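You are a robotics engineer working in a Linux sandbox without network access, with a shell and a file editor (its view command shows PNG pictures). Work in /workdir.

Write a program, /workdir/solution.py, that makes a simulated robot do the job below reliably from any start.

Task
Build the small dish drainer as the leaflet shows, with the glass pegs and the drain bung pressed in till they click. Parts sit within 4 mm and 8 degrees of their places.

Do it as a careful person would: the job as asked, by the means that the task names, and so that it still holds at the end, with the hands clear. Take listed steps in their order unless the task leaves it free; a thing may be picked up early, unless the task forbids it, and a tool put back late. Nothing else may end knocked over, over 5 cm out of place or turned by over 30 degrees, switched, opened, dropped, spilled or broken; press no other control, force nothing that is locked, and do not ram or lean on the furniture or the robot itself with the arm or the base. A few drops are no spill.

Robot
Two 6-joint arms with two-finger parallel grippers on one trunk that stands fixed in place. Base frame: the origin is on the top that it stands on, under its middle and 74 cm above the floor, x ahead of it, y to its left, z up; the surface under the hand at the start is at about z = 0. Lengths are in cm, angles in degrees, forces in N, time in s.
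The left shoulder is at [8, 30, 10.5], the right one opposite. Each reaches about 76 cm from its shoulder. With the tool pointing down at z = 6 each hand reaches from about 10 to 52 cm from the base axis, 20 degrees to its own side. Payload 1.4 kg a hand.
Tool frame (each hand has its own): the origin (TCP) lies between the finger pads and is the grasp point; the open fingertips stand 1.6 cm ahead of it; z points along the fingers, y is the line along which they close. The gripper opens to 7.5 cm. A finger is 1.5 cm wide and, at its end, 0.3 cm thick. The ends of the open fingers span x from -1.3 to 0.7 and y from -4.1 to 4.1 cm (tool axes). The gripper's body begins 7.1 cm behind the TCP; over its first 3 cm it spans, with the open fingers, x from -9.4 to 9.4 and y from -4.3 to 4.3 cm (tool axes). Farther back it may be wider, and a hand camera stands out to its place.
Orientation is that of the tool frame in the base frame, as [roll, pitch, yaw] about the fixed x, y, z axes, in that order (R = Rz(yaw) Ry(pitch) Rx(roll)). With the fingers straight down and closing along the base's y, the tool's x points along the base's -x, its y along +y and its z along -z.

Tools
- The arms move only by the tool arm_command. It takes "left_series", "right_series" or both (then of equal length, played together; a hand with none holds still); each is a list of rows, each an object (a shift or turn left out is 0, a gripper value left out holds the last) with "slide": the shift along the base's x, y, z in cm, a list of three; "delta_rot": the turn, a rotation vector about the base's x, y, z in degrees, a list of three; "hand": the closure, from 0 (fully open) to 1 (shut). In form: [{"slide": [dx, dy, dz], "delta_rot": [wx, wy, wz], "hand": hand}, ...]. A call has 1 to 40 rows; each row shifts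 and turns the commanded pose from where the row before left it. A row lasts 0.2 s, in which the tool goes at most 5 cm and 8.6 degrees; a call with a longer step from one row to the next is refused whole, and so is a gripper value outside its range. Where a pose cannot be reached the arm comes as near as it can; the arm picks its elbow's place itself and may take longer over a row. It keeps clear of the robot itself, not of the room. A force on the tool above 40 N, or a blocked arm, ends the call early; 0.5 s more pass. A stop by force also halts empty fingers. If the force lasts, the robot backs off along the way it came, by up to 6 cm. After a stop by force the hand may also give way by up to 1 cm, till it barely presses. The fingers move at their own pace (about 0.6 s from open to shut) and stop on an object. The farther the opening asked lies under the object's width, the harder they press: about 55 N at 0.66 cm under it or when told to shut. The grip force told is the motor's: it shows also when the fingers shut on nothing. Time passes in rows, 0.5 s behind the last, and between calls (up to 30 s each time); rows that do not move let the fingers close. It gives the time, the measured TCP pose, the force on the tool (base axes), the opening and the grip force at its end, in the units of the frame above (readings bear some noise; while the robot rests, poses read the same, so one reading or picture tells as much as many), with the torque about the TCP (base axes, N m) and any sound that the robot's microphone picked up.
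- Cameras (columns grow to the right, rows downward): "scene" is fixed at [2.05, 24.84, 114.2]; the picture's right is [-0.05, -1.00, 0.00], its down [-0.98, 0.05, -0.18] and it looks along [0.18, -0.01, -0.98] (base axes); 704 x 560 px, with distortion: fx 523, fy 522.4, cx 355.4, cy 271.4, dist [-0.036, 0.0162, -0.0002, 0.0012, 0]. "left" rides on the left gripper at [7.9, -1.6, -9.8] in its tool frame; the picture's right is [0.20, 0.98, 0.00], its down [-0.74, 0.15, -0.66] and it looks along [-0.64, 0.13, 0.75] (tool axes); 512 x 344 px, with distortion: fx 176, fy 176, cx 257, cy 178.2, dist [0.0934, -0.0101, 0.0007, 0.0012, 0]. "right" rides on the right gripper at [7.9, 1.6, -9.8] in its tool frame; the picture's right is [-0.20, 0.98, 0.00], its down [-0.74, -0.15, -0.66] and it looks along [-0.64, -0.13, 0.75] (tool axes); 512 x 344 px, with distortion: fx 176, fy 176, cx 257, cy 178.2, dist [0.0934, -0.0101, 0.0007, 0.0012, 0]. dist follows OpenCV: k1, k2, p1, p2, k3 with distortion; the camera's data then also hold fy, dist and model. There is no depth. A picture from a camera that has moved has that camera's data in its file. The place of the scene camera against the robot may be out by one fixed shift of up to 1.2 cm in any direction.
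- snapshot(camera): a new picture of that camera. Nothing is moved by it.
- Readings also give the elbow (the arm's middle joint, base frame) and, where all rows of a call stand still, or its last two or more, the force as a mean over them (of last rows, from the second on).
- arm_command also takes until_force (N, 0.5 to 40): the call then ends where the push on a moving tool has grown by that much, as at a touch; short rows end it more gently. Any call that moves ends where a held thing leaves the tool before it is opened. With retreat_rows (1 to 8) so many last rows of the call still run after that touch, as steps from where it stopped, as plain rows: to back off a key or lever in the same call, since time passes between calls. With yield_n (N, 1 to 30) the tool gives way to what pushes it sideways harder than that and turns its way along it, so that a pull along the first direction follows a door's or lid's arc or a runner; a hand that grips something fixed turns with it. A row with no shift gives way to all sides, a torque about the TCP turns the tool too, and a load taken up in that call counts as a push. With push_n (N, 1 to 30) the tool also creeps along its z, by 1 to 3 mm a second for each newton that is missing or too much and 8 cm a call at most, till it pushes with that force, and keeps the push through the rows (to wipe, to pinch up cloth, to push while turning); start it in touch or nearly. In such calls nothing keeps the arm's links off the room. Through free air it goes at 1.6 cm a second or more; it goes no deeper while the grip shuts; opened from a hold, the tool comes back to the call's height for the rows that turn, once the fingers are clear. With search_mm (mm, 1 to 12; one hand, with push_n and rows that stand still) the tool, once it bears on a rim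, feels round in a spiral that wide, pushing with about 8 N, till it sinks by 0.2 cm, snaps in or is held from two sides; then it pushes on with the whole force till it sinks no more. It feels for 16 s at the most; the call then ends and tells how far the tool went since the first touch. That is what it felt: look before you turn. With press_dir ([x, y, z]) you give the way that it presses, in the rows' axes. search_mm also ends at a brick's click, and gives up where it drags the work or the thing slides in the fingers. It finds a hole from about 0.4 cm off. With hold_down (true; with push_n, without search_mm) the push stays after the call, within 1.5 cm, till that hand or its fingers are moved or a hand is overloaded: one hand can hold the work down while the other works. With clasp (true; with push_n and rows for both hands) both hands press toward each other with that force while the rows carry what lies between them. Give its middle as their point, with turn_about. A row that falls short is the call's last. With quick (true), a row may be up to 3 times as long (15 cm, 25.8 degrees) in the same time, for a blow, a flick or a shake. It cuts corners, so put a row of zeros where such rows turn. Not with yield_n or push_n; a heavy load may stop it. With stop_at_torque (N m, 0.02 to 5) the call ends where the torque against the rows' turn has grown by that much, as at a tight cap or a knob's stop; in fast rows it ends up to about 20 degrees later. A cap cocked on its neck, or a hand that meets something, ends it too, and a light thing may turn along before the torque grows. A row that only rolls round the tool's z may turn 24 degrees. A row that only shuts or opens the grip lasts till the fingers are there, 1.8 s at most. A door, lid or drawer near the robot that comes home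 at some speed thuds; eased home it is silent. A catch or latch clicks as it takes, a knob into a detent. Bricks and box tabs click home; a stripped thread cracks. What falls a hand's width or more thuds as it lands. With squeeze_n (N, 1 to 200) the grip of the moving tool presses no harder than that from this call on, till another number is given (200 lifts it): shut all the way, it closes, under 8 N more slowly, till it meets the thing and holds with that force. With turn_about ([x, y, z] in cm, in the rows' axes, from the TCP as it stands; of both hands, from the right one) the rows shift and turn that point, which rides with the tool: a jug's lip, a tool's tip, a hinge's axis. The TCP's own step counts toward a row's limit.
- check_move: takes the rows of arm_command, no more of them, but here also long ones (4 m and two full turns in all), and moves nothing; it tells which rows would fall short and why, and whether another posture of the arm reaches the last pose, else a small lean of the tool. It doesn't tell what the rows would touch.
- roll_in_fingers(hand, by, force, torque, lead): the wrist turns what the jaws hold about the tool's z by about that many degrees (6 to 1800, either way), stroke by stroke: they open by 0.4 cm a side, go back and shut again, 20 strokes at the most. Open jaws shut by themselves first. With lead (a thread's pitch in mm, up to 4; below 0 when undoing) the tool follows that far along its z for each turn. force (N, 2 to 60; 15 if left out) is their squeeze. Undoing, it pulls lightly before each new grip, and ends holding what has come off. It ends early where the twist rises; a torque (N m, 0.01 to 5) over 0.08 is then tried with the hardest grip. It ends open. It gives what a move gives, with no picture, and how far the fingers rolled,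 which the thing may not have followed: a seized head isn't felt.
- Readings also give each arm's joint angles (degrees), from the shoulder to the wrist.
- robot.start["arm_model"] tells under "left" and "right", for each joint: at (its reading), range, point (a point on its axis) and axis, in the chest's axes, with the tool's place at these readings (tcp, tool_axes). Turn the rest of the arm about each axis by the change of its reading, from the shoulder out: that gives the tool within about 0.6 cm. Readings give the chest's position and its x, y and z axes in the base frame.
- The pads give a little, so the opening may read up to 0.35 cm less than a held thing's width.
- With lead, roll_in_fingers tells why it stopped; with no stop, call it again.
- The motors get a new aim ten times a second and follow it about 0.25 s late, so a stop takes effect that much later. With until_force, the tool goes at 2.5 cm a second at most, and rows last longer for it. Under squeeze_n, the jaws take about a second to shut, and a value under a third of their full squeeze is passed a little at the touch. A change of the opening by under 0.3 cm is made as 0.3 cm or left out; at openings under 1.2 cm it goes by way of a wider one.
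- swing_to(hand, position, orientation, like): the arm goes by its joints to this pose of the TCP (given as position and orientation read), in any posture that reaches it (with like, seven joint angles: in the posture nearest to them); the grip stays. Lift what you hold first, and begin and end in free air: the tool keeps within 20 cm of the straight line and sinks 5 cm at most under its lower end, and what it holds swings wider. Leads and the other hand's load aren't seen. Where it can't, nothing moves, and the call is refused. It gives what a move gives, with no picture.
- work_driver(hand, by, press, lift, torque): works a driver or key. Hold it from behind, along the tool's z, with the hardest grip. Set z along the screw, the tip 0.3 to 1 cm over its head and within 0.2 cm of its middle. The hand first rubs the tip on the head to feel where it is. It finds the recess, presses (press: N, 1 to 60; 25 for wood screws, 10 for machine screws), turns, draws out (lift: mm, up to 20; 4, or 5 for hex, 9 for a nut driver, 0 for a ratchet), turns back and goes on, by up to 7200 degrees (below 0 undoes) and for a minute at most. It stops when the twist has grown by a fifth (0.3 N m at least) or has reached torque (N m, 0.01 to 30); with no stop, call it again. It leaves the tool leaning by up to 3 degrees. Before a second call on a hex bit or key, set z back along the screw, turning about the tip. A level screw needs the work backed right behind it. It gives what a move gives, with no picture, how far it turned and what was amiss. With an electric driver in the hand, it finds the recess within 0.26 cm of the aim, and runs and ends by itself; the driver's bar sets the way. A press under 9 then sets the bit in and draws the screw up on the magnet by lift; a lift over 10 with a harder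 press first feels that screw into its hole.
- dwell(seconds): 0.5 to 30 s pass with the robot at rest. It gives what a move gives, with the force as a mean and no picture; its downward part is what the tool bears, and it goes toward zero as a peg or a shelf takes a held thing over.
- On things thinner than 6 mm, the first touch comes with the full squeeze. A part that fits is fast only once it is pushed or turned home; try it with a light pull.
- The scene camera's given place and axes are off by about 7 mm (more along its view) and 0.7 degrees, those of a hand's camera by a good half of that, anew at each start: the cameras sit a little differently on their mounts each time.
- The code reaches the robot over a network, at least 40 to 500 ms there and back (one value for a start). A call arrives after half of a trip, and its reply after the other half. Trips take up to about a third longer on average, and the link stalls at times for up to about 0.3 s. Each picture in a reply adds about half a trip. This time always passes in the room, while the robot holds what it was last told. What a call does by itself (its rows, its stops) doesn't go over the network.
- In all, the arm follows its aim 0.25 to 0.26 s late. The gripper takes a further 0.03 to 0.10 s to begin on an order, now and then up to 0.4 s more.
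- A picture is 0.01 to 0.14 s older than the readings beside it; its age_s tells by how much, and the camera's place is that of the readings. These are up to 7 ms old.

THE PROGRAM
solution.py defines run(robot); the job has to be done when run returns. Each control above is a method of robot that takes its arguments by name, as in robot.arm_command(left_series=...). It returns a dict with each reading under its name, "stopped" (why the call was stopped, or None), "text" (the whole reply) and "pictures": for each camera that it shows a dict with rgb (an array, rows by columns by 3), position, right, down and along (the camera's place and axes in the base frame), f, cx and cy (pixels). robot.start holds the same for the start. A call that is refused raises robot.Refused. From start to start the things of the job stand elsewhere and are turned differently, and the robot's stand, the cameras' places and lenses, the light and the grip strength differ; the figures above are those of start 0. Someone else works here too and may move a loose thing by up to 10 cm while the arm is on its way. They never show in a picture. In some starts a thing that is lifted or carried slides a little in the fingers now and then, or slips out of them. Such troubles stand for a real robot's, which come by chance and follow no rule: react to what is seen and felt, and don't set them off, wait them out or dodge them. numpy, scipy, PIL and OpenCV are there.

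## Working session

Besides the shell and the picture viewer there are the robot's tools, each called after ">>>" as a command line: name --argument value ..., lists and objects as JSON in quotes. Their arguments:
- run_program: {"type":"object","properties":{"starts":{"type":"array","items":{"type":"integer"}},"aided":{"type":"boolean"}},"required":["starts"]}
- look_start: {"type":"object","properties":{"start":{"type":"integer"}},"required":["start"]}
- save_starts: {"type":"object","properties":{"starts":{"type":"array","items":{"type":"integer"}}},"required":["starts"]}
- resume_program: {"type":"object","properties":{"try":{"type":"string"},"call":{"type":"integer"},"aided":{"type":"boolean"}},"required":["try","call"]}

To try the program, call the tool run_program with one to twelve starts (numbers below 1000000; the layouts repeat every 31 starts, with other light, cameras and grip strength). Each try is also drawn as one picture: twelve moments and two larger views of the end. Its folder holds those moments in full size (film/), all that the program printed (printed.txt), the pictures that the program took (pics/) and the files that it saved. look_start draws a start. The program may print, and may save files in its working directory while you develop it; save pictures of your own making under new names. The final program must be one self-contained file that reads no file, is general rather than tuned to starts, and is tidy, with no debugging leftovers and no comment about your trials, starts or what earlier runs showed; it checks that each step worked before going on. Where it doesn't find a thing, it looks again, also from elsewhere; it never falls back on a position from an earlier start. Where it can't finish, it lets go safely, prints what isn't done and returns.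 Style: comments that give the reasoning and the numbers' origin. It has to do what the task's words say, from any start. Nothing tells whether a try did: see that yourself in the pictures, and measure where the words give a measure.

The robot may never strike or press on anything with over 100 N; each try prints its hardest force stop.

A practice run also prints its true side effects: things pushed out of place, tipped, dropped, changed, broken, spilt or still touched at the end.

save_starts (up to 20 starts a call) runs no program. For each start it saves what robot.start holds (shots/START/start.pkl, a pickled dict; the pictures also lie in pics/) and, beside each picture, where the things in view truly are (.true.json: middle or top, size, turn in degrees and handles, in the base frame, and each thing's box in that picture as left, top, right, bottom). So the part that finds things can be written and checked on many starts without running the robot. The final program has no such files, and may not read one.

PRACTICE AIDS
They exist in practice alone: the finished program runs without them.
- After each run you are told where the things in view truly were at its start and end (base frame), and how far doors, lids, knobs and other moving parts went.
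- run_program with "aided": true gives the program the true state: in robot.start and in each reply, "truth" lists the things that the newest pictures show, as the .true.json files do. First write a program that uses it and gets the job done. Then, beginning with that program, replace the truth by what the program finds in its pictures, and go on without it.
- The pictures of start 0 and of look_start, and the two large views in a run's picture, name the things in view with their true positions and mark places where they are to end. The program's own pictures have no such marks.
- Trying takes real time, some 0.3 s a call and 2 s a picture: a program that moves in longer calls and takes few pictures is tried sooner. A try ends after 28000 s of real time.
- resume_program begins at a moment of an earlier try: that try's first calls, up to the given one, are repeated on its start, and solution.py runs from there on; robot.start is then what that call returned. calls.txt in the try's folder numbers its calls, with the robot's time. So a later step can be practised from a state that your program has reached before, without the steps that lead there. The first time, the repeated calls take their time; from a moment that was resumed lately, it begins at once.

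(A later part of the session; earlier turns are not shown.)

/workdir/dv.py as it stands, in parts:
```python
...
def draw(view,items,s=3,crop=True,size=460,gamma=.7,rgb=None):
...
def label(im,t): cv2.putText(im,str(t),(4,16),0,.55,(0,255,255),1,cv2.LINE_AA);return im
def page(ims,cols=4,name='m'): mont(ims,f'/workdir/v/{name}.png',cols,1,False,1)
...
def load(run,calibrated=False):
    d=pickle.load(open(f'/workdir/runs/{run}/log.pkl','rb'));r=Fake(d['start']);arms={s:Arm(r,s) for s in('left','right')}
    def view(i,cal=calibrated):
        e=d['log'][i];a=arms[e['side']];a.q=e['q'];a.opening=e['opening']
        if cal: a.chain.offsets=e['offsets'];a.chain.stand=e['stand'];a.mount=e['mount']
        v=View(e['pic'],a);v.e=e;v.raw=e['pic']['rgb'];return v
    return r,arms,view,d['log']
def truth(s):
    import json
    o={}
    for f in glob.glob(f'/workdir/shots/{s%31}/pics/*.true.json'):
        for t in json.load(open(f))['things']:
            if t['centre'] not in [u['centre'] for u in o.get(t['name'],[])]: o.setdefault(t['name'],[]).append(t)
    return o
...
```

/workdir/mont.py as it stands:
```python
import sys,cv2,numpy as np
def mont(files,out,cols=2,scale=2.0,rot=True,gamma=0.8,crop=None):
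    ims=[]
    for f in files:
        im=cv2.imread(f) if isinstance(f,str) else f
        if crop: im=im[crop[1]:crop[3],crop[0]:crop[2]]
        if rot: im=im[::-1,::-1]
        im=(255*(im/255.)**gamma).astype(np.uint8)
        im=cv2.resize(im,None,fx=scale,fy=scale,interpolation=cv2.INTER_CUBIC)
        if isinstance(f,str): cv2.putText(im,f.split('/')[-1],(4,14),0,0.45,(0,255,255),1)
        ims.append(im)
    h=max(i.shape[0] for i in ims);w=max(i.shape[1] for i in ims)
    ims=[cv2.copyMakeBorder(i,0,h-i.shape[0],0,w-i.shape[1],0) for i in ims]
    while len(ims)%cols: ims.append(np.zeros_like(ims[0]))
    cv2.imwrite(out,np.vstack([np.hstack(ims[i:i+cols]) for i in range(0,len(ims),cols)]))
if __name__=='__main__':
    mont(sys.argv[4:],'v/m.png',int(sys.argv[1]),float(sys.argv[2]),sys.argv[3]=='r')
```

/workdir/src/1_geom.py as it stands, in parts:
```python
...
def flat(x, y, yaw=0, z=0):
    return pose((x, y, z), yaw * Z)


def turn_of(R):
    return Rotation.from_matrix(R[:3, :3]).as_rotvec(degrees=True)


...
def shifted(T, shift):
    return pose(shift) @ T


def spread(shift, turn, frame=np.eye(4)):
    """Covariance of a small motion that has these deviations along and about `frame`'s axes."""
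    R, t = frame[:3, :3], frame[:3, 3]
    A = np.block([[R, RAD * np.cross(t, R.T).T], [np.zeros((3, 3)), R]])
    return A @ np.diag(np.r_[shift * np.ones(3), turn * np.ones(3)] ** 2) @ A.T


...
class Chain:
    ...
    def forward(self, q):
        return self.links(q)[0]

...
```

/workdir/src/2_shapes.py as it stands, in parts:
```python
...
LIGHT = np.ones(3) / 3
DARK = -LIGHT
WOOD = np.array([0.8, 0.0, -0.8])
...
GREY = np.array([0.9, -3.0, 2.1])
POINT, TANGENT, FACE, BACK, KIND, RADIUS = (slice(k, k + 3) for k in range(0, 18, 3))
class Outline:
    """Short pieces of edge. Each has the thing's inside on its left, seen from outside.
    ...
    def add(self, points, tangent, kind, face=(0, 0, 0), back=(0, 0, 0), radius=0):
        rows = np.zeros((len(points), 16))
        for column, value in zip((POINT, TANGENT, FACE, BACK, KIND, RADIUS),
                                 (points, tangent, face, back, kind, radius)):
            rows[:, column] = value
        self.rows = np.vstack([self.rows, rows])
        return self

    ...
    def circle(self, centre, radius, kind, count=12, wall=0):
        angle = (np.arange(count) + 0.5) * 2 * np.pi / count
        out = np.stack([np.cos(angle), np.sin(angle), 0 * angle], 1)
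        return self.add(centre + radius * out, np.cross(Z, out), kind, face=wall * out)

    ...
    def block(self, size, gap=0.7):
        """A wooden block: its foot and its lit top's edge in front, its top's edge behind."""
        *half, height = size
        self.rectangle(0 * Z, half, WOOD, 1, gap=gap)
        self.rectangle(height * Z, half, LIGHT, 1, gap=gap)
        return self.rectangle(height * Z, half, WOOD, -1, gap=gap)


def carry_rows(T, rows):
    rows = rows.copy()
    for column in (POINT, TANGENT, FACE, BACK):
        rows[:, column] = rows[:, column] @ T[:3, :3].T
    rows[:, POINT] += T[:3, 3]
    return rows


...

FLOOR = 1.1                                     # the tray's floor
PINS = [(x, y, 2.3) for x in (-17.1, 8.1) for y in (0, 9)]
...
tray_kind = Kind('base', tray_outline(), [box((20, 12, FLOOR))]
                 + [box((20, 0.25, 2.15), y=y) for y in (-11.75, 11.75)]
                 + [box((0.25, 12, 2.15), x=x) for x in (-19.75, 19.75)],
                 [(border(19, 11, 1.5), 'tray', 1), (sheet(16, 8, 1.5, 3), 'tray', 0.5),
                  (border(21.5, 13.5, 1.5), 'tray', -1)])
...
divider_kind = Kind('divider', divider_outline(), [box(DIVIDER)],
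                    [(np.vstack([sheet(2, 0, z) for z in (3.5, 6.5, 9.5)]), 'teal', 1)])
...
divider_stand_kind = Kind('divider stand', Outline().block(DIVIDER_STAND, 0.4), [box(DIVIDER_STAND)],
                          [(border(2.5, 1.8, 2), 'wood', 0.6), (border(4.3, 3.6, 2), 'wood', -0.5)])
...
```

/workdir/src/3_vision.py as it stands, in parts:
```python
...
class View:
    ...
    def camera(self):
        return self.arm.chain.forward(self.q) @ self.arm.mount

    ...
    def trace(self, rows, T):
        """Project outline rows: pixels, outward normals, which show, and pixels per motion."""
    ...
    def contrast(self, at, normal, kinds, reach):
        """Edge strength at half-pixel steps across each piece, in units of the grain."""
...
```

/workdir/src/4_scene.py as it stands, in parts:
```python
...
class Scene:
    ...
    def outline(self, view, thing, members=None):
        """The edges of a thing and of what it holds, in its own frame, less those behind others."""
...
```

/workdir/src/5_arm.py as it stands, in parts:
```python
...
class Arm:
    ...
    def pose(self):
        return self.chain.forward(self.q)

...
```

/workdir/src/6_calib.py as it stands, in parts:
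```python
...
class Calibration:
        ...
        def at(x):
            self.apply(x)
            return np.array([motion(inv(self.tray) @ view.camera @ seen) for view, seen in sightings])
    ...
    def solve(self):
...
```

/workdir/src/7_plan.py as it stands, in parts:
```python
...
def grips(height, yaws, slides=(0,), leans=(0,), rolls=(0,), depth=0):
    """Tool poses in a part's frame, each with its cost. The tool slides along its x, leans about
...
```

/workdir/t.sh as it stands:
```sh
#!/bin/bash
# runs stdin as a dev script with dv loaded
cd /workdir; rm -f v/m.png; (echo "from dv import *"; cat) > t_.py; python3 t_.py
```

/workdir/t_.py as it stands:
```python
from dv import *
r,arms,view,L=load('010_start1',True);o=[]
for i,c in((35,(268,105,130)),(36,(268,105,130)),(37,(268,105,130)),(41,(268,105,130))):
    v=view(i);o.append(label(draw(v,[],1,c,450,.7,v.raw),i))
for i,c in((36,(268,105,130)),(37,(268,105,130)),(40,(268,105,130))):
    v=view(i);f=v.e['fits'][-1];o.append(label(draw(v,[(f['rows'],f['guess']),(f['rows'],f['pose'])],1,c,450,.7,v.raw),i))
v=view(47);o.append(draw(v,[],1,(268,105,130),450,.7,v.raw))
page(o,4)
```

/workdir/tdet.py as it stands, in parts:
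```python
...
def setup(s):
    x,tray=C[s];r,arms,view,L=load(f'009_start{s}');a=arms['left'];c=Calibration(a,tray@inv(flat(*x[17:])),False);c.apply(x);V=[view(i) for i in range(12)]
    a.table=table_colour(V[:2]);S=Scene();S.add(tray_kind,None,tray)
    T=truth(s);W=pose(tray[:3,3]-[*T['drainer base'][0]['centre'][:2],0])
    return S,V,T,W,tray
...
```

View /workdir/start0/pics/000_scene.png

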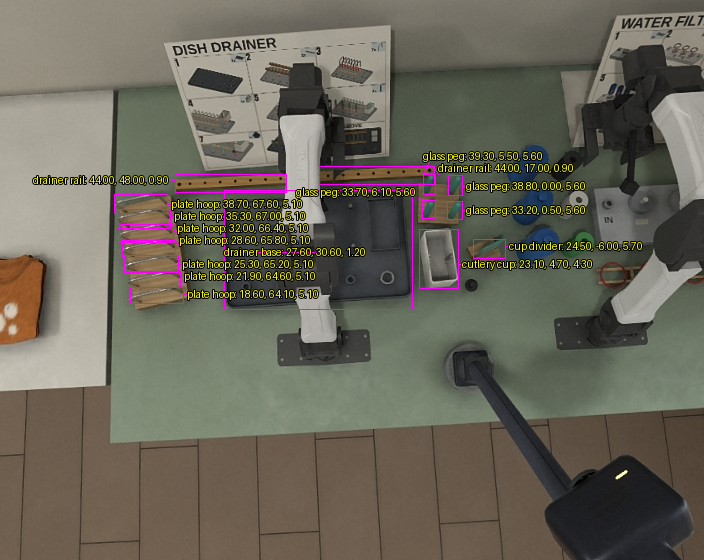

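```bash
cd /workdir && cat runs/010_start1/printed.txt | cut -c1-260 | head -90; ls runs; ls runs/010_start1; cat shots/1/pics/000_scene.true.json | head -c 2500
```

```text
cal [0.99 0.99 1.   0.99 0.99 0.98 1.   0.99 0.99 0.86 0.96] [ 0.16  0.55 -0.5   1.7   1.05 -1.94]
rail (array([42.28, 48.11]), 92); rail (array([44.2 , 12.71]), 88); hoop stand (array([22.3 , 63.29]), 175); cup (array([18.91,  4.71]), 94); peg stand (array([35.17,  3.89]), 0); divider stand (array([41.24,  5.83]), 137); bung (array([18.51, -6.55]), 0); 
== rail 21
 pre 1.00 132 [ 0.13 -0.18  0.24  0.03 -0.38  0.11]
 pre 1.00 121 [ 0.15 -0.03  0.18  0.03 -0.27  0.09]
 shut 2.16 [-0.13  0.02  0.   -0.11  0.07 -0.22]
 held 0.90 96 [ 0.08 -0.05  0.23  0.07  0.22  0.18] 2.16 [ 0.1  0.  -1.9]
 v15 tray 0.96 131 held 0.91 110 [ 0.08 -0.04  0.24 -0.12  0.23  0.26] off [-0.01  0.23  4.27 -0.06  0.49  0.29]
 v16 tray 0.84 77 held 0.90 110 [ 0.08 -0.04  0.24 -0.09  0.21  0.24] off [-0.04 -0.09  1.83 -0.24 -0.21 -0.17]
 v17 tray 0.84 74 held 0.89 110 [ 0.08 -0.05  0.24 -0.15  0.25  0.24] off [-0.04  0.05  1.6  -0.18 -0.07 -0.03]
 v18 tray 0.85 73 held 0.89 110 [ 0.08 -0.05  0.24 -0.24  0.28  0.26] off [-0.05 -0.03  1.59 -0.24 -0.04 -0.1 ]
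 >41 t90 l p [35.39 36.13  2.74] z [-0.  0. -1.] F [0.6 0.5 3.6] op 2.16   
 v19 tray 0.94 49 held 0.90 96 [ 0.08 -0.04  0.23  0.18  0.31  0.23] off [-0.03  0.03 -0.17  0.41  0.3   0.21]
 >43 t93 l p [35.39 36.13  2.72] z [-0.  0. -1.] F [-0.7  0.1  6.9] op 2.16 {'push_n': 8, 'press_dir': [0, 0, -1]}  
 v20 tray 0.88 49 held 0.92 96 [ 0.08 -0.03  0.23  0.21  0.3   0.23] off [-0.05  0.03 -0.17  0.44  0.28  0.17]
 >45 t96 l p [35.39 36.13  2.78] z [-0. -0. -1.] F [-0.3  0.1 -0.3] op 3.16   
 placed v21 0.95 200 [-0.06  0.01 -0.09  0.44  0.02  0.02]
== rail 47
 pre 0.95 215 [-0.29 -0.07  0.3  -0.17  0.33 -0.22]
 pre 0.87 187 [-0.08 -0.1   0.27 -0.18  0.28  0.03]
 shut 2.15 [ 0.1   0.04 -0.15  0.19  0.01  0.12]
 held 0.91 114 [-0.04 -0.05  0.32 -0.84 -0.08 -0.06] 2.15 [-0.2  0.7 -2.1]
 v26 tray 0.91 137 held 0.93 121 [-0.09 -0.06  0.28 -0.67  0.17  0.02] off [ 0.18 -0.2   4.35 -0.82  0.08 -0.46]
 v27 tray 0.87 118 held 0.92 120 [-0.06 -0.05  0.3  -0.71  0.05  0.  ] off [-0.04 -0.1   1.61 -0.28  0.01  0.29]
 v28 tray 0.84 121 held 0.92 115 [-0.07 -0.06  0.29 -0.82  0.09 -0.01] off [-0.07  0.01  1.67 -0.22  0.11  0.3 ]
 v29 tray 0.89 121 held 0.92 119 [-0.07 -0.06  0.29 -0.79  0.09 -0.01] off [-0.04 -0.04  1.74  0.12  0.16  0.22]
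 >67 t142 l p [26.27 31.99  2.81] z [ 0.01  0.17 -0.98] F [0.3 1.5 2.8] op 2.15   
 v30 tray 0.85 102 held 0.93 114 [-0.07 -0.05  0.29 -0.59  0.07  0.02] off [ 0.01 -0.04 -0.15  0.23  0.04  0.12]
 >69 t145 l p [26.27 31.98  2.78] z [ 0.01  0.17 -0.98] F [-2.  -0.2  6.1] op 2.15 {'push_n': 8, 'press_dir': [0, 0, -1]}  
 v31 tray 0.85 103 held 0.92 114 [-0.08 -0.05  0.29 -0.57  0.07 -0.  ] off [ 0.01 -0.04 -0.15  0.21  0.06  0.09]
 >71 t148 l p [26.27 31.98  2.81] z [ 0.01  0.17 -0.99] F [0.3 0.6 0.4] op 3.15   
 placed v32 1.00 156 [ 0.04  0.01 -0.14 -0.1   0.1   0.18]
== hoop 73
 pre 0.82 492 [-0.04 -0.03 -0.01 -0.18  0.01 -0.17]
 pre 0.85 443 [-0.02 -0.14  0.07 -0.41  0.01  0.06]
 shut 0.48 [-0.06  0.02  0.   -0.09  0.22  0.16]
 held 0.98 44 [ 0.04  0.07  0.    0.37 -0.26  0.07] 0.48 [-0.1 -2.8 -2.4]
 v37 tray 0.99 124 held 0.84 44 [ 0.28  0.25  0.07  1.53 -1.34  0.14] off [ 0.33  0.33  4.01  1.76 -1.71 -0.22]
 v38 tray 1.00 115 held 0.89 44 [-0.12 -0.    0.04  0.05  0.58 -0.16] off [-0.3  -0.26  1.92 -1.28  1.52 -0.39]
 v39 tray 1.00 118 held 0.87 45 [-0.13  0.1   0.06  0.73  1.37  0.02] off [-0.47 -0.04  2.05 -0.2   1.65 -0.06]
 v40 tray 1.00 122 held 0.88 48 [ 0.17  0.21  0.1   1.44 -0.7   0.38] off [ 0.21  0.14  2.    0.81 -1.84  0.59]
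 >93 t190 l p [29.84 26.03 11.48] z [-0.01  0.01 -1.  ] F [ 3.5 -0.3 31.3] op 0.48   
 v41 tray 0.99 118 held 0.88 42 [ 0.13  0.08  0.09  0.59 -1.06  0.03] off [ 0.62 -0.02  1.17  0.06 -0.79  0.07]
 >95 t193 l p [29.99 26.01 11.99] z [-0.01  0.01 -1.  ] F [ 2.5 -0.9 13.1] op 0.48 {'push_n': 10, 'press_dir': [0, 0, -1]}  
 v42 tray 1.00 123 held 0.84 44 [-0.04  0.08  0.07  0.58 -0.15  0.02] off [ 0.7  -0.06  1.19 -0.22 -0.79  0.03]
 >97 t196 l p [29.93 26.02 12.07] z [-0.01  0.01 -1.  ] F [ 0.7 -0.1  1. ] op 2.57   
 placed v43 0.32 92 [-0.05  0.06  0.   -0.11 -0.11  0.05]
== hoop 99
 pre 0.79 502 [ 0.05 -0.17 -0.08 -0.11 -0.05  0.08]
 pre 0.84 474 [ 0.07 -0.1  -0.01 -0.21  0.09  0.15]
 shut 0.49 [-0.16 -0.    0.21 -0.11  0.46 -0.13]
 held 0.89 45 [ 0.14  0.15 -0.03  0.76 -0.42  0.25] 0.49 [-0.8 -2.  -2.1]
 v48 tray 0.98 134 held 0.86 44 [-0.6  -0.35  0.03 -2.12  3.72  0.09] off [-0.31  0.02  4.07 -1.77  2.76  0.35]
 v49 tray 0.98 122 held 0.86 44 [0.01 0.05 0.05 0.34 0.21 0.47] off [ 0.48  0.2   1.95  1.69 -3.28  0.67]
 v50 tray 0.97 115 held 0.84 44 [ 0.15  0.07  0.05  0.47 -1.04  0.77] off [ 0.2   0.22  1.89  0.93 -1.59  0.07]
 v51 tray 0.97 114 held 0.93 42 [-0.04 -0.03  0.06 -0.11 -1.11  0.54] off [-0.16 -0.1   2.   -0.47 -0.05 -0.53]
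 >118 t236 l p [30.37 29.43 11.15] z [ 0.03  0.   -1.  ] F [ 2.7 -1.5 27.5] op 0.48   
 v52 tray 0.96 106 held 0.95 40 [ 0.09 -0.22  0.03 -1.21 -0.01 -0.33] off [-0.52 -0.24  0.96 -1.57  3.05 -1.4 ]
 >120 t239 l p [31.24 29.42 10.88] z [ 0.06  0.   -1.  ] F [ 1.3 -1.1  3.4] op 0.45 {'push_n': 10, 'press_dir': [0, 0, -1]}  
 v53 tray 0.97 102 held 0.82 39 [ 0.68 -0.26  0.06 -1.51 -5.03  0.47] off [-0.8  -0.28  0.23 -1.82 -1.18 -0.47]
 >122 t241 l p [30.58 29.5  10.82] z [ 0.03  0.   -1.  ] F [1.1 0.8 0.8] op 2.56   
 placed v54 0.82 88 [ 0.13  0.05 -0.04 -1.77  0.27 -0.06]
002_start1
004_start0
005_start1
006_start1
007_start1
008_start1
009_start0
009_start1
009_start12
009_start16
009_start17
009_start19
009_start20
009_start23
009_start26
009_start5
010_start1
calls.txt
film
film.png
log.pkl
pics
printed.txt
solution.py
{"time_s": 0.0, "things": [{"name": "drainer base", "centre": [26.7, 31.4, 1.2], "size": [40.0, 24.0, 2.3], "yaw": -91.0, "tilt": 0, "foot_top_z": [0.0, 2.3], "box": [245, 218, 442, 386]}, {"name": "drainer rail", "centre": [42.9, 47.7, 0.9], "size": [27.4, 2.2, 1.8], "yaw": -88.0, "tilt": 0, "foot_top_z": [0.0, 1.8], "box": [272, 182, 374, 243]}, {"name": "drainer rail", "centre": [44.8, 12.3, 0.9], "size": [27.4, 2.2, 1.8], "yaw": -92.0, "tilt": 0, "foot_top_z": [0.0, 1.8], "box": [402, 244, 507, 314]}, {"name": "plate hoop", "centre": [12.7, 63.9, 5.1], "size": [0.6, 9.8, 9.4], "yaw": -5.0, "tilt": 0, "foot_top_z": [0.4, 9.8], "box": [173, 255, 209, 287]}, {"name": "plate hoop", "centre": [16.1, 63.6, 5.1], "size": [0.6, 9.8, 9.4], "yaw": -5.0, "tilt": 0, "foot_top_z": [0.4, 9.8], "box": [183, 244, 219, 276]}, {"name": "plate hoop", "centre": [19.5, 63.3, 5.1], "size": [0.6, 9.8, 9.4], "yaw": -5.0, "tilt": 0, "foot_top_z": [0.4, 9.8], "box": [193, 233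, 229, 265]}, {"name": "plate hoop", "centre": [22.8, 63.0, 5.1], "size": [0.6, 9.8, 9.4], "yaw": -5.0, "tilt": 0, "foot_top_z": [0.4, 9.8], "box": [202, 222, 238, 254]}, {"name": "plate hoop", "centre": [26.2, 62.8, 5.1], "size": [0.6, 9.8, 9.4], "yaw": -5.0, "tilt": 0, "foot_top_z": [0.4, 9.8], "box": [212, 211, 247, 244]}, {"name": "plate hoop", "centre": [29.6, 62.5, 5.1], "size": [0.6, 9.8, 9.4], "yaw": -5.0, "tilt": 0, "foot_top_z": [0.4, 9.8], "box": [221, 200, 256, 233]}, {"name": "plate hoop", "centre": [33.0, 62.2, 5.1], "size": [0.6, 9.8, 9.4], "yaw": -5.0, "tilt": 0, "foot_top_z": [0.4, 9.8], "box": [231, 190, 265, 223]}, {"name": "cutlery cup", "centre": [19.4, 4.5, 4.3], "size": [5.6, 11.0, 8.5], "yaw": -87.0, "tilt": 0, "foot_top_z": [0.0, 8.5], "box": [407, 354, 454, 415]}, {"name": "cup divider", "centre": [25.8, -5.5, 5.7], "size": [4.9, 0.4, 10.5], "yaw": -83.0, "tilt": 0, "foot_top_z": [0.4, 10.9], "box": [471, 374, 501, 391]}, {"name": "glass peg", "centre": [32.9, 6.3, 5.6], "size": [1.6, 1.6, 10.6], "yaw": -90.0, "tilt": 0, "foot_top_z": [0.3, 10.9], "box": [448, 318, 460, 335]}, {"name": "glass peg", "centre": [38.5, 6.3, 5.6], "size": [1.6, 1.6, 10.6], "yaw": -90.0, "tilt": 0, "foot_top_z": [0.3, 10.9], "box": [460, 298, 472, 315]}, {"name": "glass peg", "centre": [32.9, 0.7, 5.6], "size": [1.6, 1.6, 10.6], "yaw": -90.0, "tilt": 0, "foot_top_z": [0.3, 10.9], "box": [469, 332, 483, 349]}, {"name": "glass peg", "centre": [38.5, 0.7, 5.6], "size": [1.6, 1.6, 10.6], "yaw": -90.0, "tilt"
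```

```bash
cd /workdir && ./t.sh <<'E'
from tdet import *
o=[]
for s in (1,0,5,17,19,23):
    S,V,T,W,tray=setup(s)
    d=T['cup divider'][0]; P=W@flat(*d['centre'][:2],d['yaw'])
    vs=sorted(V,key=lambda v:-v.trace(divider_stand_kind.outline.rows,inv(v.camera)@P)[2].sum()/norm(v.camera[:3,3]-P[:3,3]))[:2]
    for v in vs:
        o.append(label(draw(v,[(divider_stand_kind.outline,inv(v.camera)@P),(divider_kind.outline,inv(v.camera)@P@flat(0,0,0,.4))],size=360,rgb=v.raw),f"{s} {v.e['tag']}"))
page(o,4)
E
```

```text
(no output)
```

View /workdir/v/m.png

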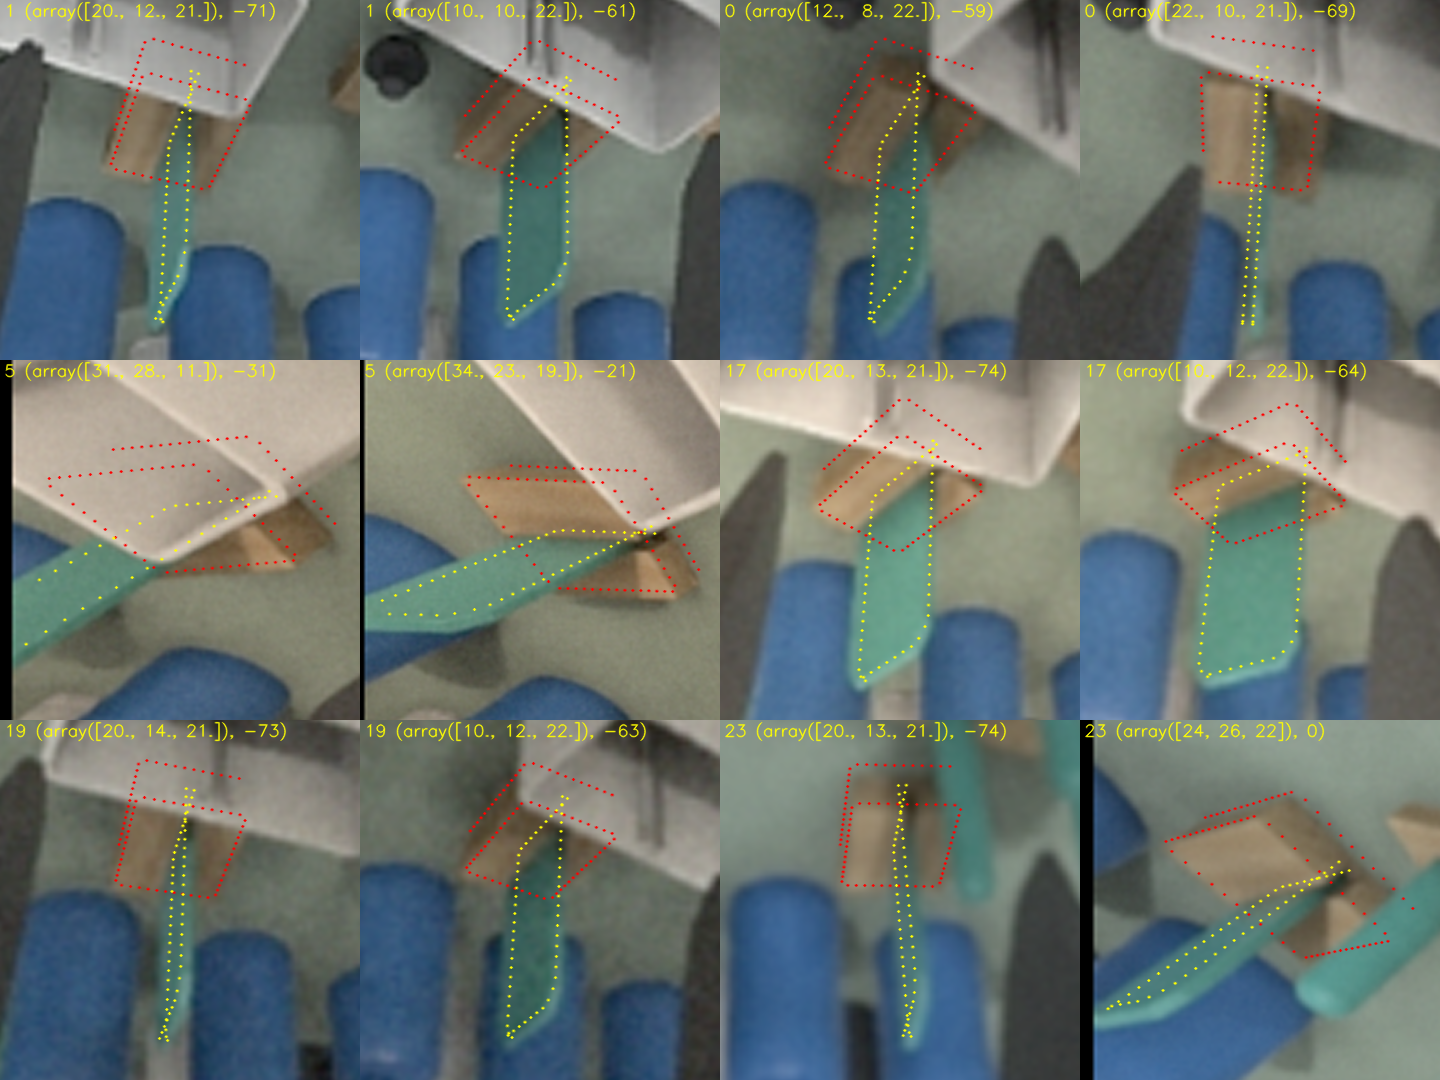

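```bash
cd /workdir && ./t.sh <<'E'
for s in range(31):
    T=truth(s)
    f=lambda n:' '.join('(%.0f %.0f %.0f)'%(*t['centre'][:2],t['yaw']) for t in T.get(n,[])[:2])
    m=lambda n:'(%.0f %.0f %.0f)'%(*np.mean([t['centre'][:2] for t in T[n]],0),T[n][0]['yaw']) if n in T else '-'
    print(s,'B',f('drainer base'),'R',f('drainer rail'),'H',m('plate hoop'),'C',f('cutlery cup'),'D',f('cup divider'),'P',m('glass peg'),'b',f('drain bung'))
r,arms,view,L=load('010_start1');c=arms['left'].chain;print(c.low,c.high,c.home,c.points,c.axes)
E
```

```text
0 B (28 31 -89) R (44 48 -90) (44 17 -90) H (29 66 10) C (23 5 -87) D (24 -6 -69) P (36 3 -96) b 
1 B (27 31 -91) R (43 48 -88) (45 12 -92) H (23 63 -5) C (19 4 -87) D (26 -6 -83) P (36 3 -90) b 
2 B (26 32 -91) R (42 52 -90) (42 19 -91) H (19 63 3) C (18 5 -91) D (27 -8 -74) P (34 3 -92) b 
3 B (28 35 -90) R (46 54 -88) (49 22 -90) H (26 67 -7) C (25 10 -94) D (28 1 -77) P (40 9 -87) b 
4 B (32 32 -87) R (48 50 -88) (50 20 -93) H (25 63 -8) C (26 5 -92) D (29 -7 -87) P (40 2 -105) b 
5 B (30 38 -101) R (49 53 -90) (49 22 -90) H (21 68 3) C (22 11 -81) D (29 0 -100) P (40 7 -69) b (11 13 -58)
6 B (28 32 -92) R (44 47 -88) (45 16 -95) H (28 64 -6) C (17 4 -94) D (24 -6 -97) P (34 3 -89) b 
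7 B (25 32 -91) R (44 50 -89) (44 17 -90) H (21 62 -1) C (21 5 -99) D (31 -7 -98) P (36 4 -106) b 
8 B (26 32 -91) R (44 48 -93) (44 17 -91) H (18 63 18) C (20 6 -81) D (28 -7 -99) P (35 4 -75) b 
9 B (28 31 -89) R (44 49 -91) (44 17 -89) H (24 60 -1) C (18 5 -96) D (36 -6 -63) P (36 4 -83) b 
10 B (25 33 -86) R (46 47 -91) (44 17 -90) H (19 64 -14) C (17 7 -77) D (29 -7 -87) P (36 3 -90) b 
11 B (26 36 -89) R (41 53 -92) (41 16 -91) H (26 65 -3) C (21 5 -92) D (30 -3 -92) P (33 8 -90) b 
12 B (27 27 -95) R (45 45 -90) (44 12 -90) H (29 60 -3) C (18 1 -90) D (25 -7 -86) P (35 -4 -59) b 
13 B (26 31 -89) R (42 51 -94) (43 19 -86) H (19 62 7) C (17 4 -92) D (28 -7 -75) P (34 5 -85) b (22 -6 -65)
14 B (27 31 -87) R (44 50 -90) (44 13 -92) H (27 64 -8) C (24 4 -95) D (24 -4 -103) P (37 1 -87) b (14 1 -109)
15 B (28 34 -91) R (44 48 -90) (44 17 -90) H (20 64 -13) C (18 8 -92) D (29 -8 -106) P (35 4 -71) b (11 -4 -114)
16 B (27 8 -91) R (49 23 -90) (47 -6 -88) H (34 39 8) C (23 -20 -88) D (33 -32 -90) P (39 -19 -89) b 
17 B (27 33 -94) R (43 47 -89) (46 17 -91) H (16 64 12) C (20 5 -81) D (24 -6 -105) P (35 2 -106) b 
18 B (27 33 -86) R (44 48 -89) (44 12 -91) H (24 66 5) C (20 7 -95) D (25 -2 -86) P (35 2 -90) b 
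19 B (27 33 -93) R (44 48 -90) (44 19 -90) H (21 66 9) C (24 5 -86) D (26 -7 -80) P (36 3 -97) b 
20 B (26 32 -89) R (43 54 -91) (44 13 -93) H (26 61 2) C (17 7 -95) D (24 -7 -111) P (34 1 -81) b (10 -5 -66)
21 B (30 37 -86) R (46 54 -88) (49 22 -90) H (22 67 -5) C (23 10 -100) D  P (40 8 -87) b (12 3 -119)
22 B (27 33 -98) R (44 48 -90) (44 17 -90) H (21 64 -11) C (20 6 -96) D (24 -4 -107) P (35 -1 -113) b 
23 B (27 32 -94) R (44 50 -93) (45 15 -91) H (17 63 -7) C (13 5 -90) D (35 -7 -65) P (34 4 -85) b (18 -7 -117)
24 B (26 33 -87) R (43 54 -91) (45 12 -85) H (19 63 6) C (15 6 -106) D (30 -6 -110) P (36 5 -94) b 
25 B (27 34 -85) R (44 53 -90) (44 17 -90) H (27 64 7) C (18 5 -93) D (24 -8 -81) P (35 1 -71) b 
26 B (28 12 -92) R (44 27 -92) (44 -3 -93) H (22 45 -16) C (18 -16 -91) D (24 -25 -82) P (34 -17 -91) b 
27 B (26 32 -90) R (45 48 -93) (44 16 -90) H (24 65 -3) C (19 6 -99) D (27 -6 -94) P (35 4 -104) b 
28 B (26 34 -84) R (44 50 -88) (43 17 -89) H (25 66 -1) C (21 6 -69) D (27 -8 -88) P (35 2 -103) b 
29 B (27 32 -96) R (45 46 -90) (44 17 -90) H (22 65 7) C (15 6 -90) D (24 -7 -87) P (34 2 -84) b 
30 B (28 32 -91) R (44 48 -90) (44 16 -89) H (22 63 14) C (18 6 -98) D (24 -7 -86) P (34 -0 -93) b (5 9 -68)
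[-148.  -88.    2.  -88.    2. -118.] [173. 118. 175.  88. 178. 118.] [ 0.25 24.79 73.09 81.63 89.57  0.65] [[ 6.02 30.    6.4 ]
 [ 8.02 29.99 10.49]
 [19.09 29.94 34.46]
 [44.18 29.83 37.05]
 [48.19 29.82 29.68]
 [44.27 29.81 26.12]] [[ 0.    0.   -1.  ]
 [ 0.    1.    0.  ]
 [ 0.    1.    0.  ]
 [ 0.    1.    0.  ]
 [ 1.   -0.    0.01]
 [-0.01  0.01  1.  ]]
```

```bash
cd /workdir && ./t.sh <<'E'
r,arms,view,L=load('010_start1');c=arms['left'].chain
for s in (0,1,4,5,12,22,23,28,16,26):
    b=truth(s)['drainer base'][0];T=flat(*b['centre'][:2],b['yaw'])@flat(15,4.5)
    o=[]
    for cost,g in grips(0,(0,180),(0,),(-30,-15,0,15,30)):
        zs=[z for z in np.arange(9,24,.5) if c.solve(shifted(T@g,z*Z))[1]<.05]
        o.append(max(zs) if zs else 0)
    print(s,T[:2,3],o)
T=flat(31.5,22.4,-101)@grips(0,(0,))[0][1]
for z in np.arange(16,22):
    q,m=c.solve(shifted(T,z*Z),pivot=(0,0,9),margin=.5);print(z,q,turn_of(inv(T)@c.forward(q)))
E
```

```text
0 [32.36 15.68] [np.float64(22.0), np.float64(19.0), np.float64(16.0), np.float64(12.5), 0, 0, 0, np.float64(16.5), np.float64(20.0), np.float64(22.5)]
1 [30.94 16.32] [np.float64(21.5), np.float64(19.0), np.float64(16.5), np.float64(13.0), np.float64(9.0), 0, 0, np.float64(16.5), np.float64(19.5), np.float64(21.5)]
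4 [37.58 16.86] [np.float64(20.5), np.float64(18.0), np.float64(15.0), np.float64(11.0), 0, 0, 0, np.float64(16.0), np.float64(19.5), np.float64(22.0)]
5 [32.06 22.42] [np.float64(15.5), np.float64(16.5), np.float64(16.5), np.float64(15.5), np.float64(14.0), np.float64(13.0), np.float64(15.5), np.float64(16.5), np.float64(17.0), np.float64(16.0)]
12 [29.98 11.76] [np.float64(22.5), np.float64(19.5), np.float64(16.0), np.float64(12.0), 0, 0, 0, np.float64(16.5), np.float64(20.0), np.float64(23.0)]
22 [28.97 17.12] [np.float64(19.5), np.float64(18.5), np.float64(16.5), np.float64(14.0), np.float64(11.0), 0, np.float64(13.5), np.float64(16.5), np.float64(18.5), np.float64(19.5)]
23 [30.74 17.12] [np.float64(20.0), np.float64(18.5), np.float64(16.5), np.float64(13.5), np.float64(10.0), 0, np.float64(13.5), np.float64(16.5), np.float64(19.0), np.float64(20.5)]
28 [31.94 19.45] [np.float64(21.5), np.float64(19.0), np.float64(16.5), np.float64(13.0), np.float64(9.0), 0, 0, np.float64(16.5), np.float64(19.5), np.float64(21.5)]
16 [31.64 -7.48] [np.float64(22.0), np.float64(14.0), 0, 0, 0, 0, 0, 0, 0, 0]
26 [31.57 -3.65] [np.float64(23.5), np.float64(16.5), np.float64(9.0), 0, 0, 0, 0, 0, 0, 0]
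16 [ 25.8    0.75  95.86  83.38  90.   -75.2 ] [-0.  0. -0.]
17 [ 25.8    1.07  93.24  85.68  90.   -75.2 ] [-0.  0. -0.]
18 [ 25.88   0.86  91.15  87.5   90.09 -75.12] [-0.5  -0.04 -0.  ]
19 [ 26.26  -1.51  91.24  87.5   90.49 -74.77] [-2.81 -0.26  0.01]
20 [ 26.64  -3.8   91.24  87.5   90.89 -74.43] [-5.12 -0.5   0.02]
21 [ 27.01  -6.    91.16  87.5   91.29 -74.11] [-7.41 -0.78  0.03]
```

```bash
cd /workdir && sed -i 's/^FLOOR = 1.1 /FLOOR = 0.8 /' src/2_shapes.py && cat >> dv.py <<'E'
def shapefit(obs,make,p0,sd,iters=6,quiet=False):
    """obs: list of (view, T_cam_from_obj guess, doubt 6x6, keep(rows)->mask or None); make(p)->rows. Per-view pose + shared shape."""
    p0=np.array(p0,float);p=p0.copy();sd=np.array(sd,float);n=len(p);xs=[np.zeros(6) for _ in obs]
    for it in range(iters):
        reach=4 if it<2 else 3 if it<4 else 2
        rows=make(p);D=[]
        for k in range(n):
            q=p.copy();q[k]+=1e-4;D.append(make(q))
        N=n+6*len(obs);H=np.zeros((N,N));g=np.zeros(N);H[:n,:n]=np.diag(sd**-2.);g[:n]=-(p-p0)/sd**2;sh=[]
        for i,(v,G,C,keep) in enumerate(obs):
            T=G@pose(*xs[i].reshape(2,3));at,nr,seen,J=v.trace(rows,T)
            if keep is not None: seen&=keep(rows)
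            Jp=np.stack([((v.trace(d,T)[0]-at)*nr).sum(1)/1e-4 if len(d)==len(rows) else 0*at[:,0] for d in D],1)[seen]
            steps,st=v.contrast(at[seen],nr[seen],rows[seen,KIND],reach)
            l,m,r=st[:,:-2],st[:,1:-1],st[:,2:];pk=(m>l)&(m>=r)&(m>.5);me=pk*np.sqrt(np.maximum(m,0))*np.exp(-(steps[1:-1]/reach)**2)
            k=np.arange(len(m)),me.argmax(1);l,m,r=l[k],m[k],r[k];off=steps[1:-1][k[1]]+(r-l)/np.maximum(8*m-4*(l+r),1e-6)
            w=pk[k]*np.clip(m/2,0,1)/(1+(3*off/reach)**2)/.5
            A=np.zeros((len(off),N));A[:,:n]=Jp;sl=slice(n+6*i,n+6*i+6);A[:,sl]=J[seen];Ci=inv(C+1e-9*np.eye(6))
            H+=A.T*w@A;g+=A.T@(w*off);H[sl,sl]+=Ci;g[sl]-=Ci@xs[i];sh.append(np.mean((w>.3)&(abs(off)<1)))
        d=np.linalg.solve(H,g);p+=d[:n]
        for i in range(len(obs)):xs[i]=xs[i]+d[n+6*i:n+6*i+6]
    if not quiet:
        with np.printoptions(precision=3): print('p',p,'\nsd',np.sqrt(np.diag(inv(H))[:n]))
        print('share',np.array(sh))
    return p,[G@pose(*x.reshape(2,3)) for (v,G,C,k),x in zip(obs,xs)]
E
./t.sh <<'E'
r,arms,view,L=load('010_start1',True)
obs=[]
for i in (32,37,38,39,40,43,48,49,50,51):
    v=view(i);f=v.e['fits'][0]
    obs.append((v,f['pose'],spread(.1,.3),None))
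def rail(p,y,dx,dy):
    e=Outline().block((p[0],p[1],p[2]),.5) if 0 else Outline()
    a,b,h=p[:3]
    for s in(-1,1):
        for z,kind,wall in((0,WOOD,1),(h,LIGHT,1),(h,WOOD,-1)):
            e.add(np.c_[np.linspace(-13.4,13.4,50),np.full(50,s*b),np.full(50,z)],-s*X,kind,face=wall*s*Y)
            e.add(np.c_[np.full(4,s*a),np.linspace(-.8,.8,4),np.full(4,z)],s*Y,kind,face=wall*s*X)
    for k in range(-3,4): e.circle((k*p[3],0,h-p[7]),p[4],DARK)
    for s in(-1,1): e.circle((s*p[5],0,h-p[7]),p[6],DARK)
    return carry_rows(flat(-4.5+dx,y+dy,0,.8),e.rows)
tr=tray_kind.outline.rows;tr=tr[~((abs(tr[:,1]-4.5)<6)&(tr[:,0]<10)&(tr[:,0]>-19))]
mk=lambda p:np.vstack([tr,rail(p,9,*p[8:10]),rail(p,0,*p[10:12])])
p,Ts=shapefit(obs,mk,[13.7,1.1,1.8,3.4,.32,12.6,.42,0,0,0,0,0],[.3]*7+[.2]+[.2]*4,8)
page([draw(o[0],[(mk(p),T)],2.6,False,rgb=o[0].raw) for o,T in list(zip(obs,Ts))[:3:2]],1)
E
```

```text
p [13.898  1.139  1.801  3.436  0.293 12.731  0.409  0.063 -0.036  0.118 -0.061  0.116] 
sd [0.011 0.002 0.011 0.003 0.002 0.01  0.004 0.008 0.009 0.007 0.009 0.005]
share [0.94 0.99 0.99 0.99 0.98 0.99 0.98 0.98 0.98 0.98]
```

View /workdir/v/m.png

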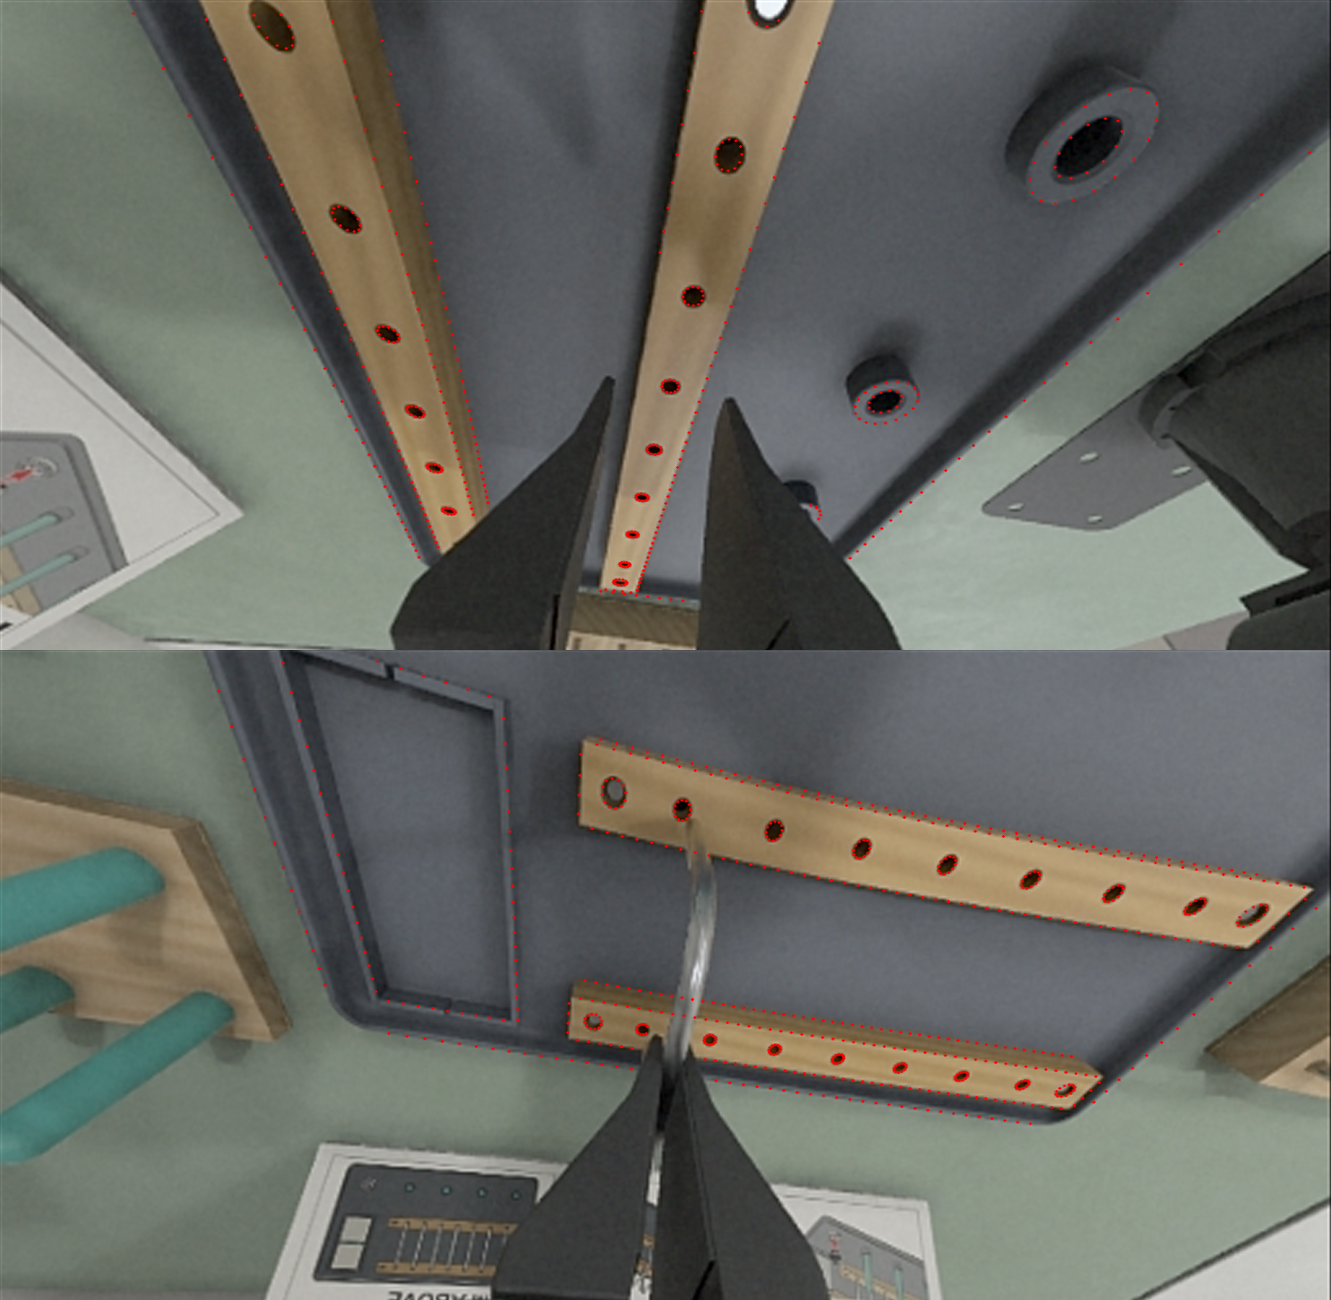

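```bash
cd /workdir && cat > ttray.py <<'E'
from dv import *
r,arms,view,L=load('010_start1',True)
def rail(y,dx,dy,b,hr,dz):
    e=Outline();a,h=13.7+b-1.1,1.8
    for s in(-1,1):
        for z,kind,wall in((0,WOOD,1),(h,LIGHT,1),(h,WOOD,-1)):
            e.add(np.c_[np.linspace(-13.4,13.4,50),np.full(50,s*b),np.full(50,z)],-s*X,kind,face=wall*s*Y)
            e.add(np.c_[np.full(4,s*a),np.linspace(-.8,.8,4),np.full(4,z)],s*Y,kind,face=wall*s*X)
    for k in range(-3,4): e.circle((k*3.4,0,h-dz),hr,DARK)
    for s in(-1,1): e.circle((s*12.6,0,h-dz),.41,DARK)
    return carry_rows(flat(-4.5+dx,y+dy,0,.8),e.rows)
def rect(e,c,half,kind,wall,corner,n,radius=0):
    for s in(-1,1):
        a,b=half
        e.add(c+np.c_[np.linspace(corner-a,a-corner,n[0]),np.full(n[0],s*b),np.zeros(n[0])],-s*X,kind,face=wall*s*Y,radius=radius)
        e.add(c+np.c_[np.full(n[1],s*a),np.linspace(corner-b,b-corner,n[1]),np.zeros(n[1])],s*Y,kind,face=wall*s*X,radius=radius)
P=dict(rimz=1.9,rima=19.75,rimb=11.75,footz=.83,foota=20,footb=12,pinz=2.3,pinr=.36,pinx0=-17.1,pinx1=8.1,piny0=0,piny1=9,sx=-15.5,sp=7.5,sy=-7.5,sz=2.3,sR=1,szi=2.2,sr=.53,rx=15,ry=-7.5,rz=1.65,rR=1.48,rzi=1.65,rr=1.05,fx=15,fy=4.5,fz=2.1,fa=3.19,fb=5.88,fzi=2.1,fai=2.92,fbi=5.61,b=1.13,hr=.3,dz=.05,dx1=0,dy1=0,dx2=0,dy2=0)
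SD={k:.3 for k in P};SD.update(dx1=.04,dy1=.04,dx2=.04,dy2=.04,pinx0=.002,piny0=.002,dz=.03)
def mk(p):
    g=type('G',(),dict(zip(P,p)));e=Outline()
    rect(e,g.rimz*Z,(g.rima,g.rimb),GREY,-1,1.8,(46,26),.25);rect(e,g.footz*Z,(g.foota,g.footb),GREY,1,1.8,(46,26))
    for k in range(4): e.circle(np.array((g.sx+k*g.sp,g.sy,g.szi)),g.sr,DARK,12).circle(np.array((g.sx+k*g.sp,g.sy,g.sz)),g.sR,LIGHT,18)
    e.circle(np.array((g.rx,g.ry,g.rz)),g.rR,LIGHT,22).circle(np.array((g.rx,g.ry,g.rzi)),g.rr,DARK,16)
    rect(e,np.array((g.fx,g.fy,g.fz)),(g.fa,g.fb),LIGHT,1,.3,(10,19));rect(e,np.array((g.fx,g.fy,g.fzi)),(g.fai,g.fbi),DARK,-1,.3,(10,19))
    mk.n0=len(e.rows)
    for x in(g.pinx0,g.pinx1):
        for y in(g.piny0,g.piny1): e.circle(np.array((x,y,g.pinz)),g.pinr,LIGHT,10)
    mk.n1=len(e.rows)
    return np.vstack([e.rows,rail(9,g.dx1,g.dy1,g.b,g.hr,g.dz),rail(0,g.dx2,g.dy2,g.b,g.hr,g.dz)])
n=len(mk(list(P.values())));I=np.arange(n);obs=[]
for i in (32,37,38,39,40,43,48,49,50,51):
    v=view(i);obs.append((v,v.e['fits'][0]['pose'],spread(.3,1),lambda rows:(I<mk.n0)|(I>=mk.n1)))
for i in range(1,11):
    v=view(i);f=v.e['fits'];f=[x for x in f if len(x['rows'])==len(tray_kind.outline.rows)]
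    if f and f[-1]['count']>100: obs.append((v,f[-1]['pose'],spread(.3,1),lambda rows:I<mk.n1))
p,Ts=shapefit(obs,mk,list(P.values()),[SD[k] for k in P],8,True)
print(' '.join('%s %.2f'%(k,x) for k,x in zip(P,p)))
E
python3 ttray.py
```

```text
rimz 1.68 rima 19.76 rimb 11.74 footz 0.80 foota 20.00 footb 11.94 pinz 2.11 pinr 0.38 pinx0 -17.10 pinx1 8.09 piny0 -0.00 piny1 8.97 sx -15.53 sp 7.50 sy -7.48 sz 2.08 sR 1.01 szi 2.02 sr 0.52 rx 14.97 ry -7.48 rz 1.49 rR 1.49 rzi 1.41 rr 1.05 fx 14.98 fy 4.50 fz 1.88 fa 3.18 fb 5.85 fzi 1.88 fai 2.91 fbi 5.58 b 1.13 hr 0.29 dz 0.08 dx1 0.08 dy1 -0.00 dx2 0.05 dy2 0.11
```

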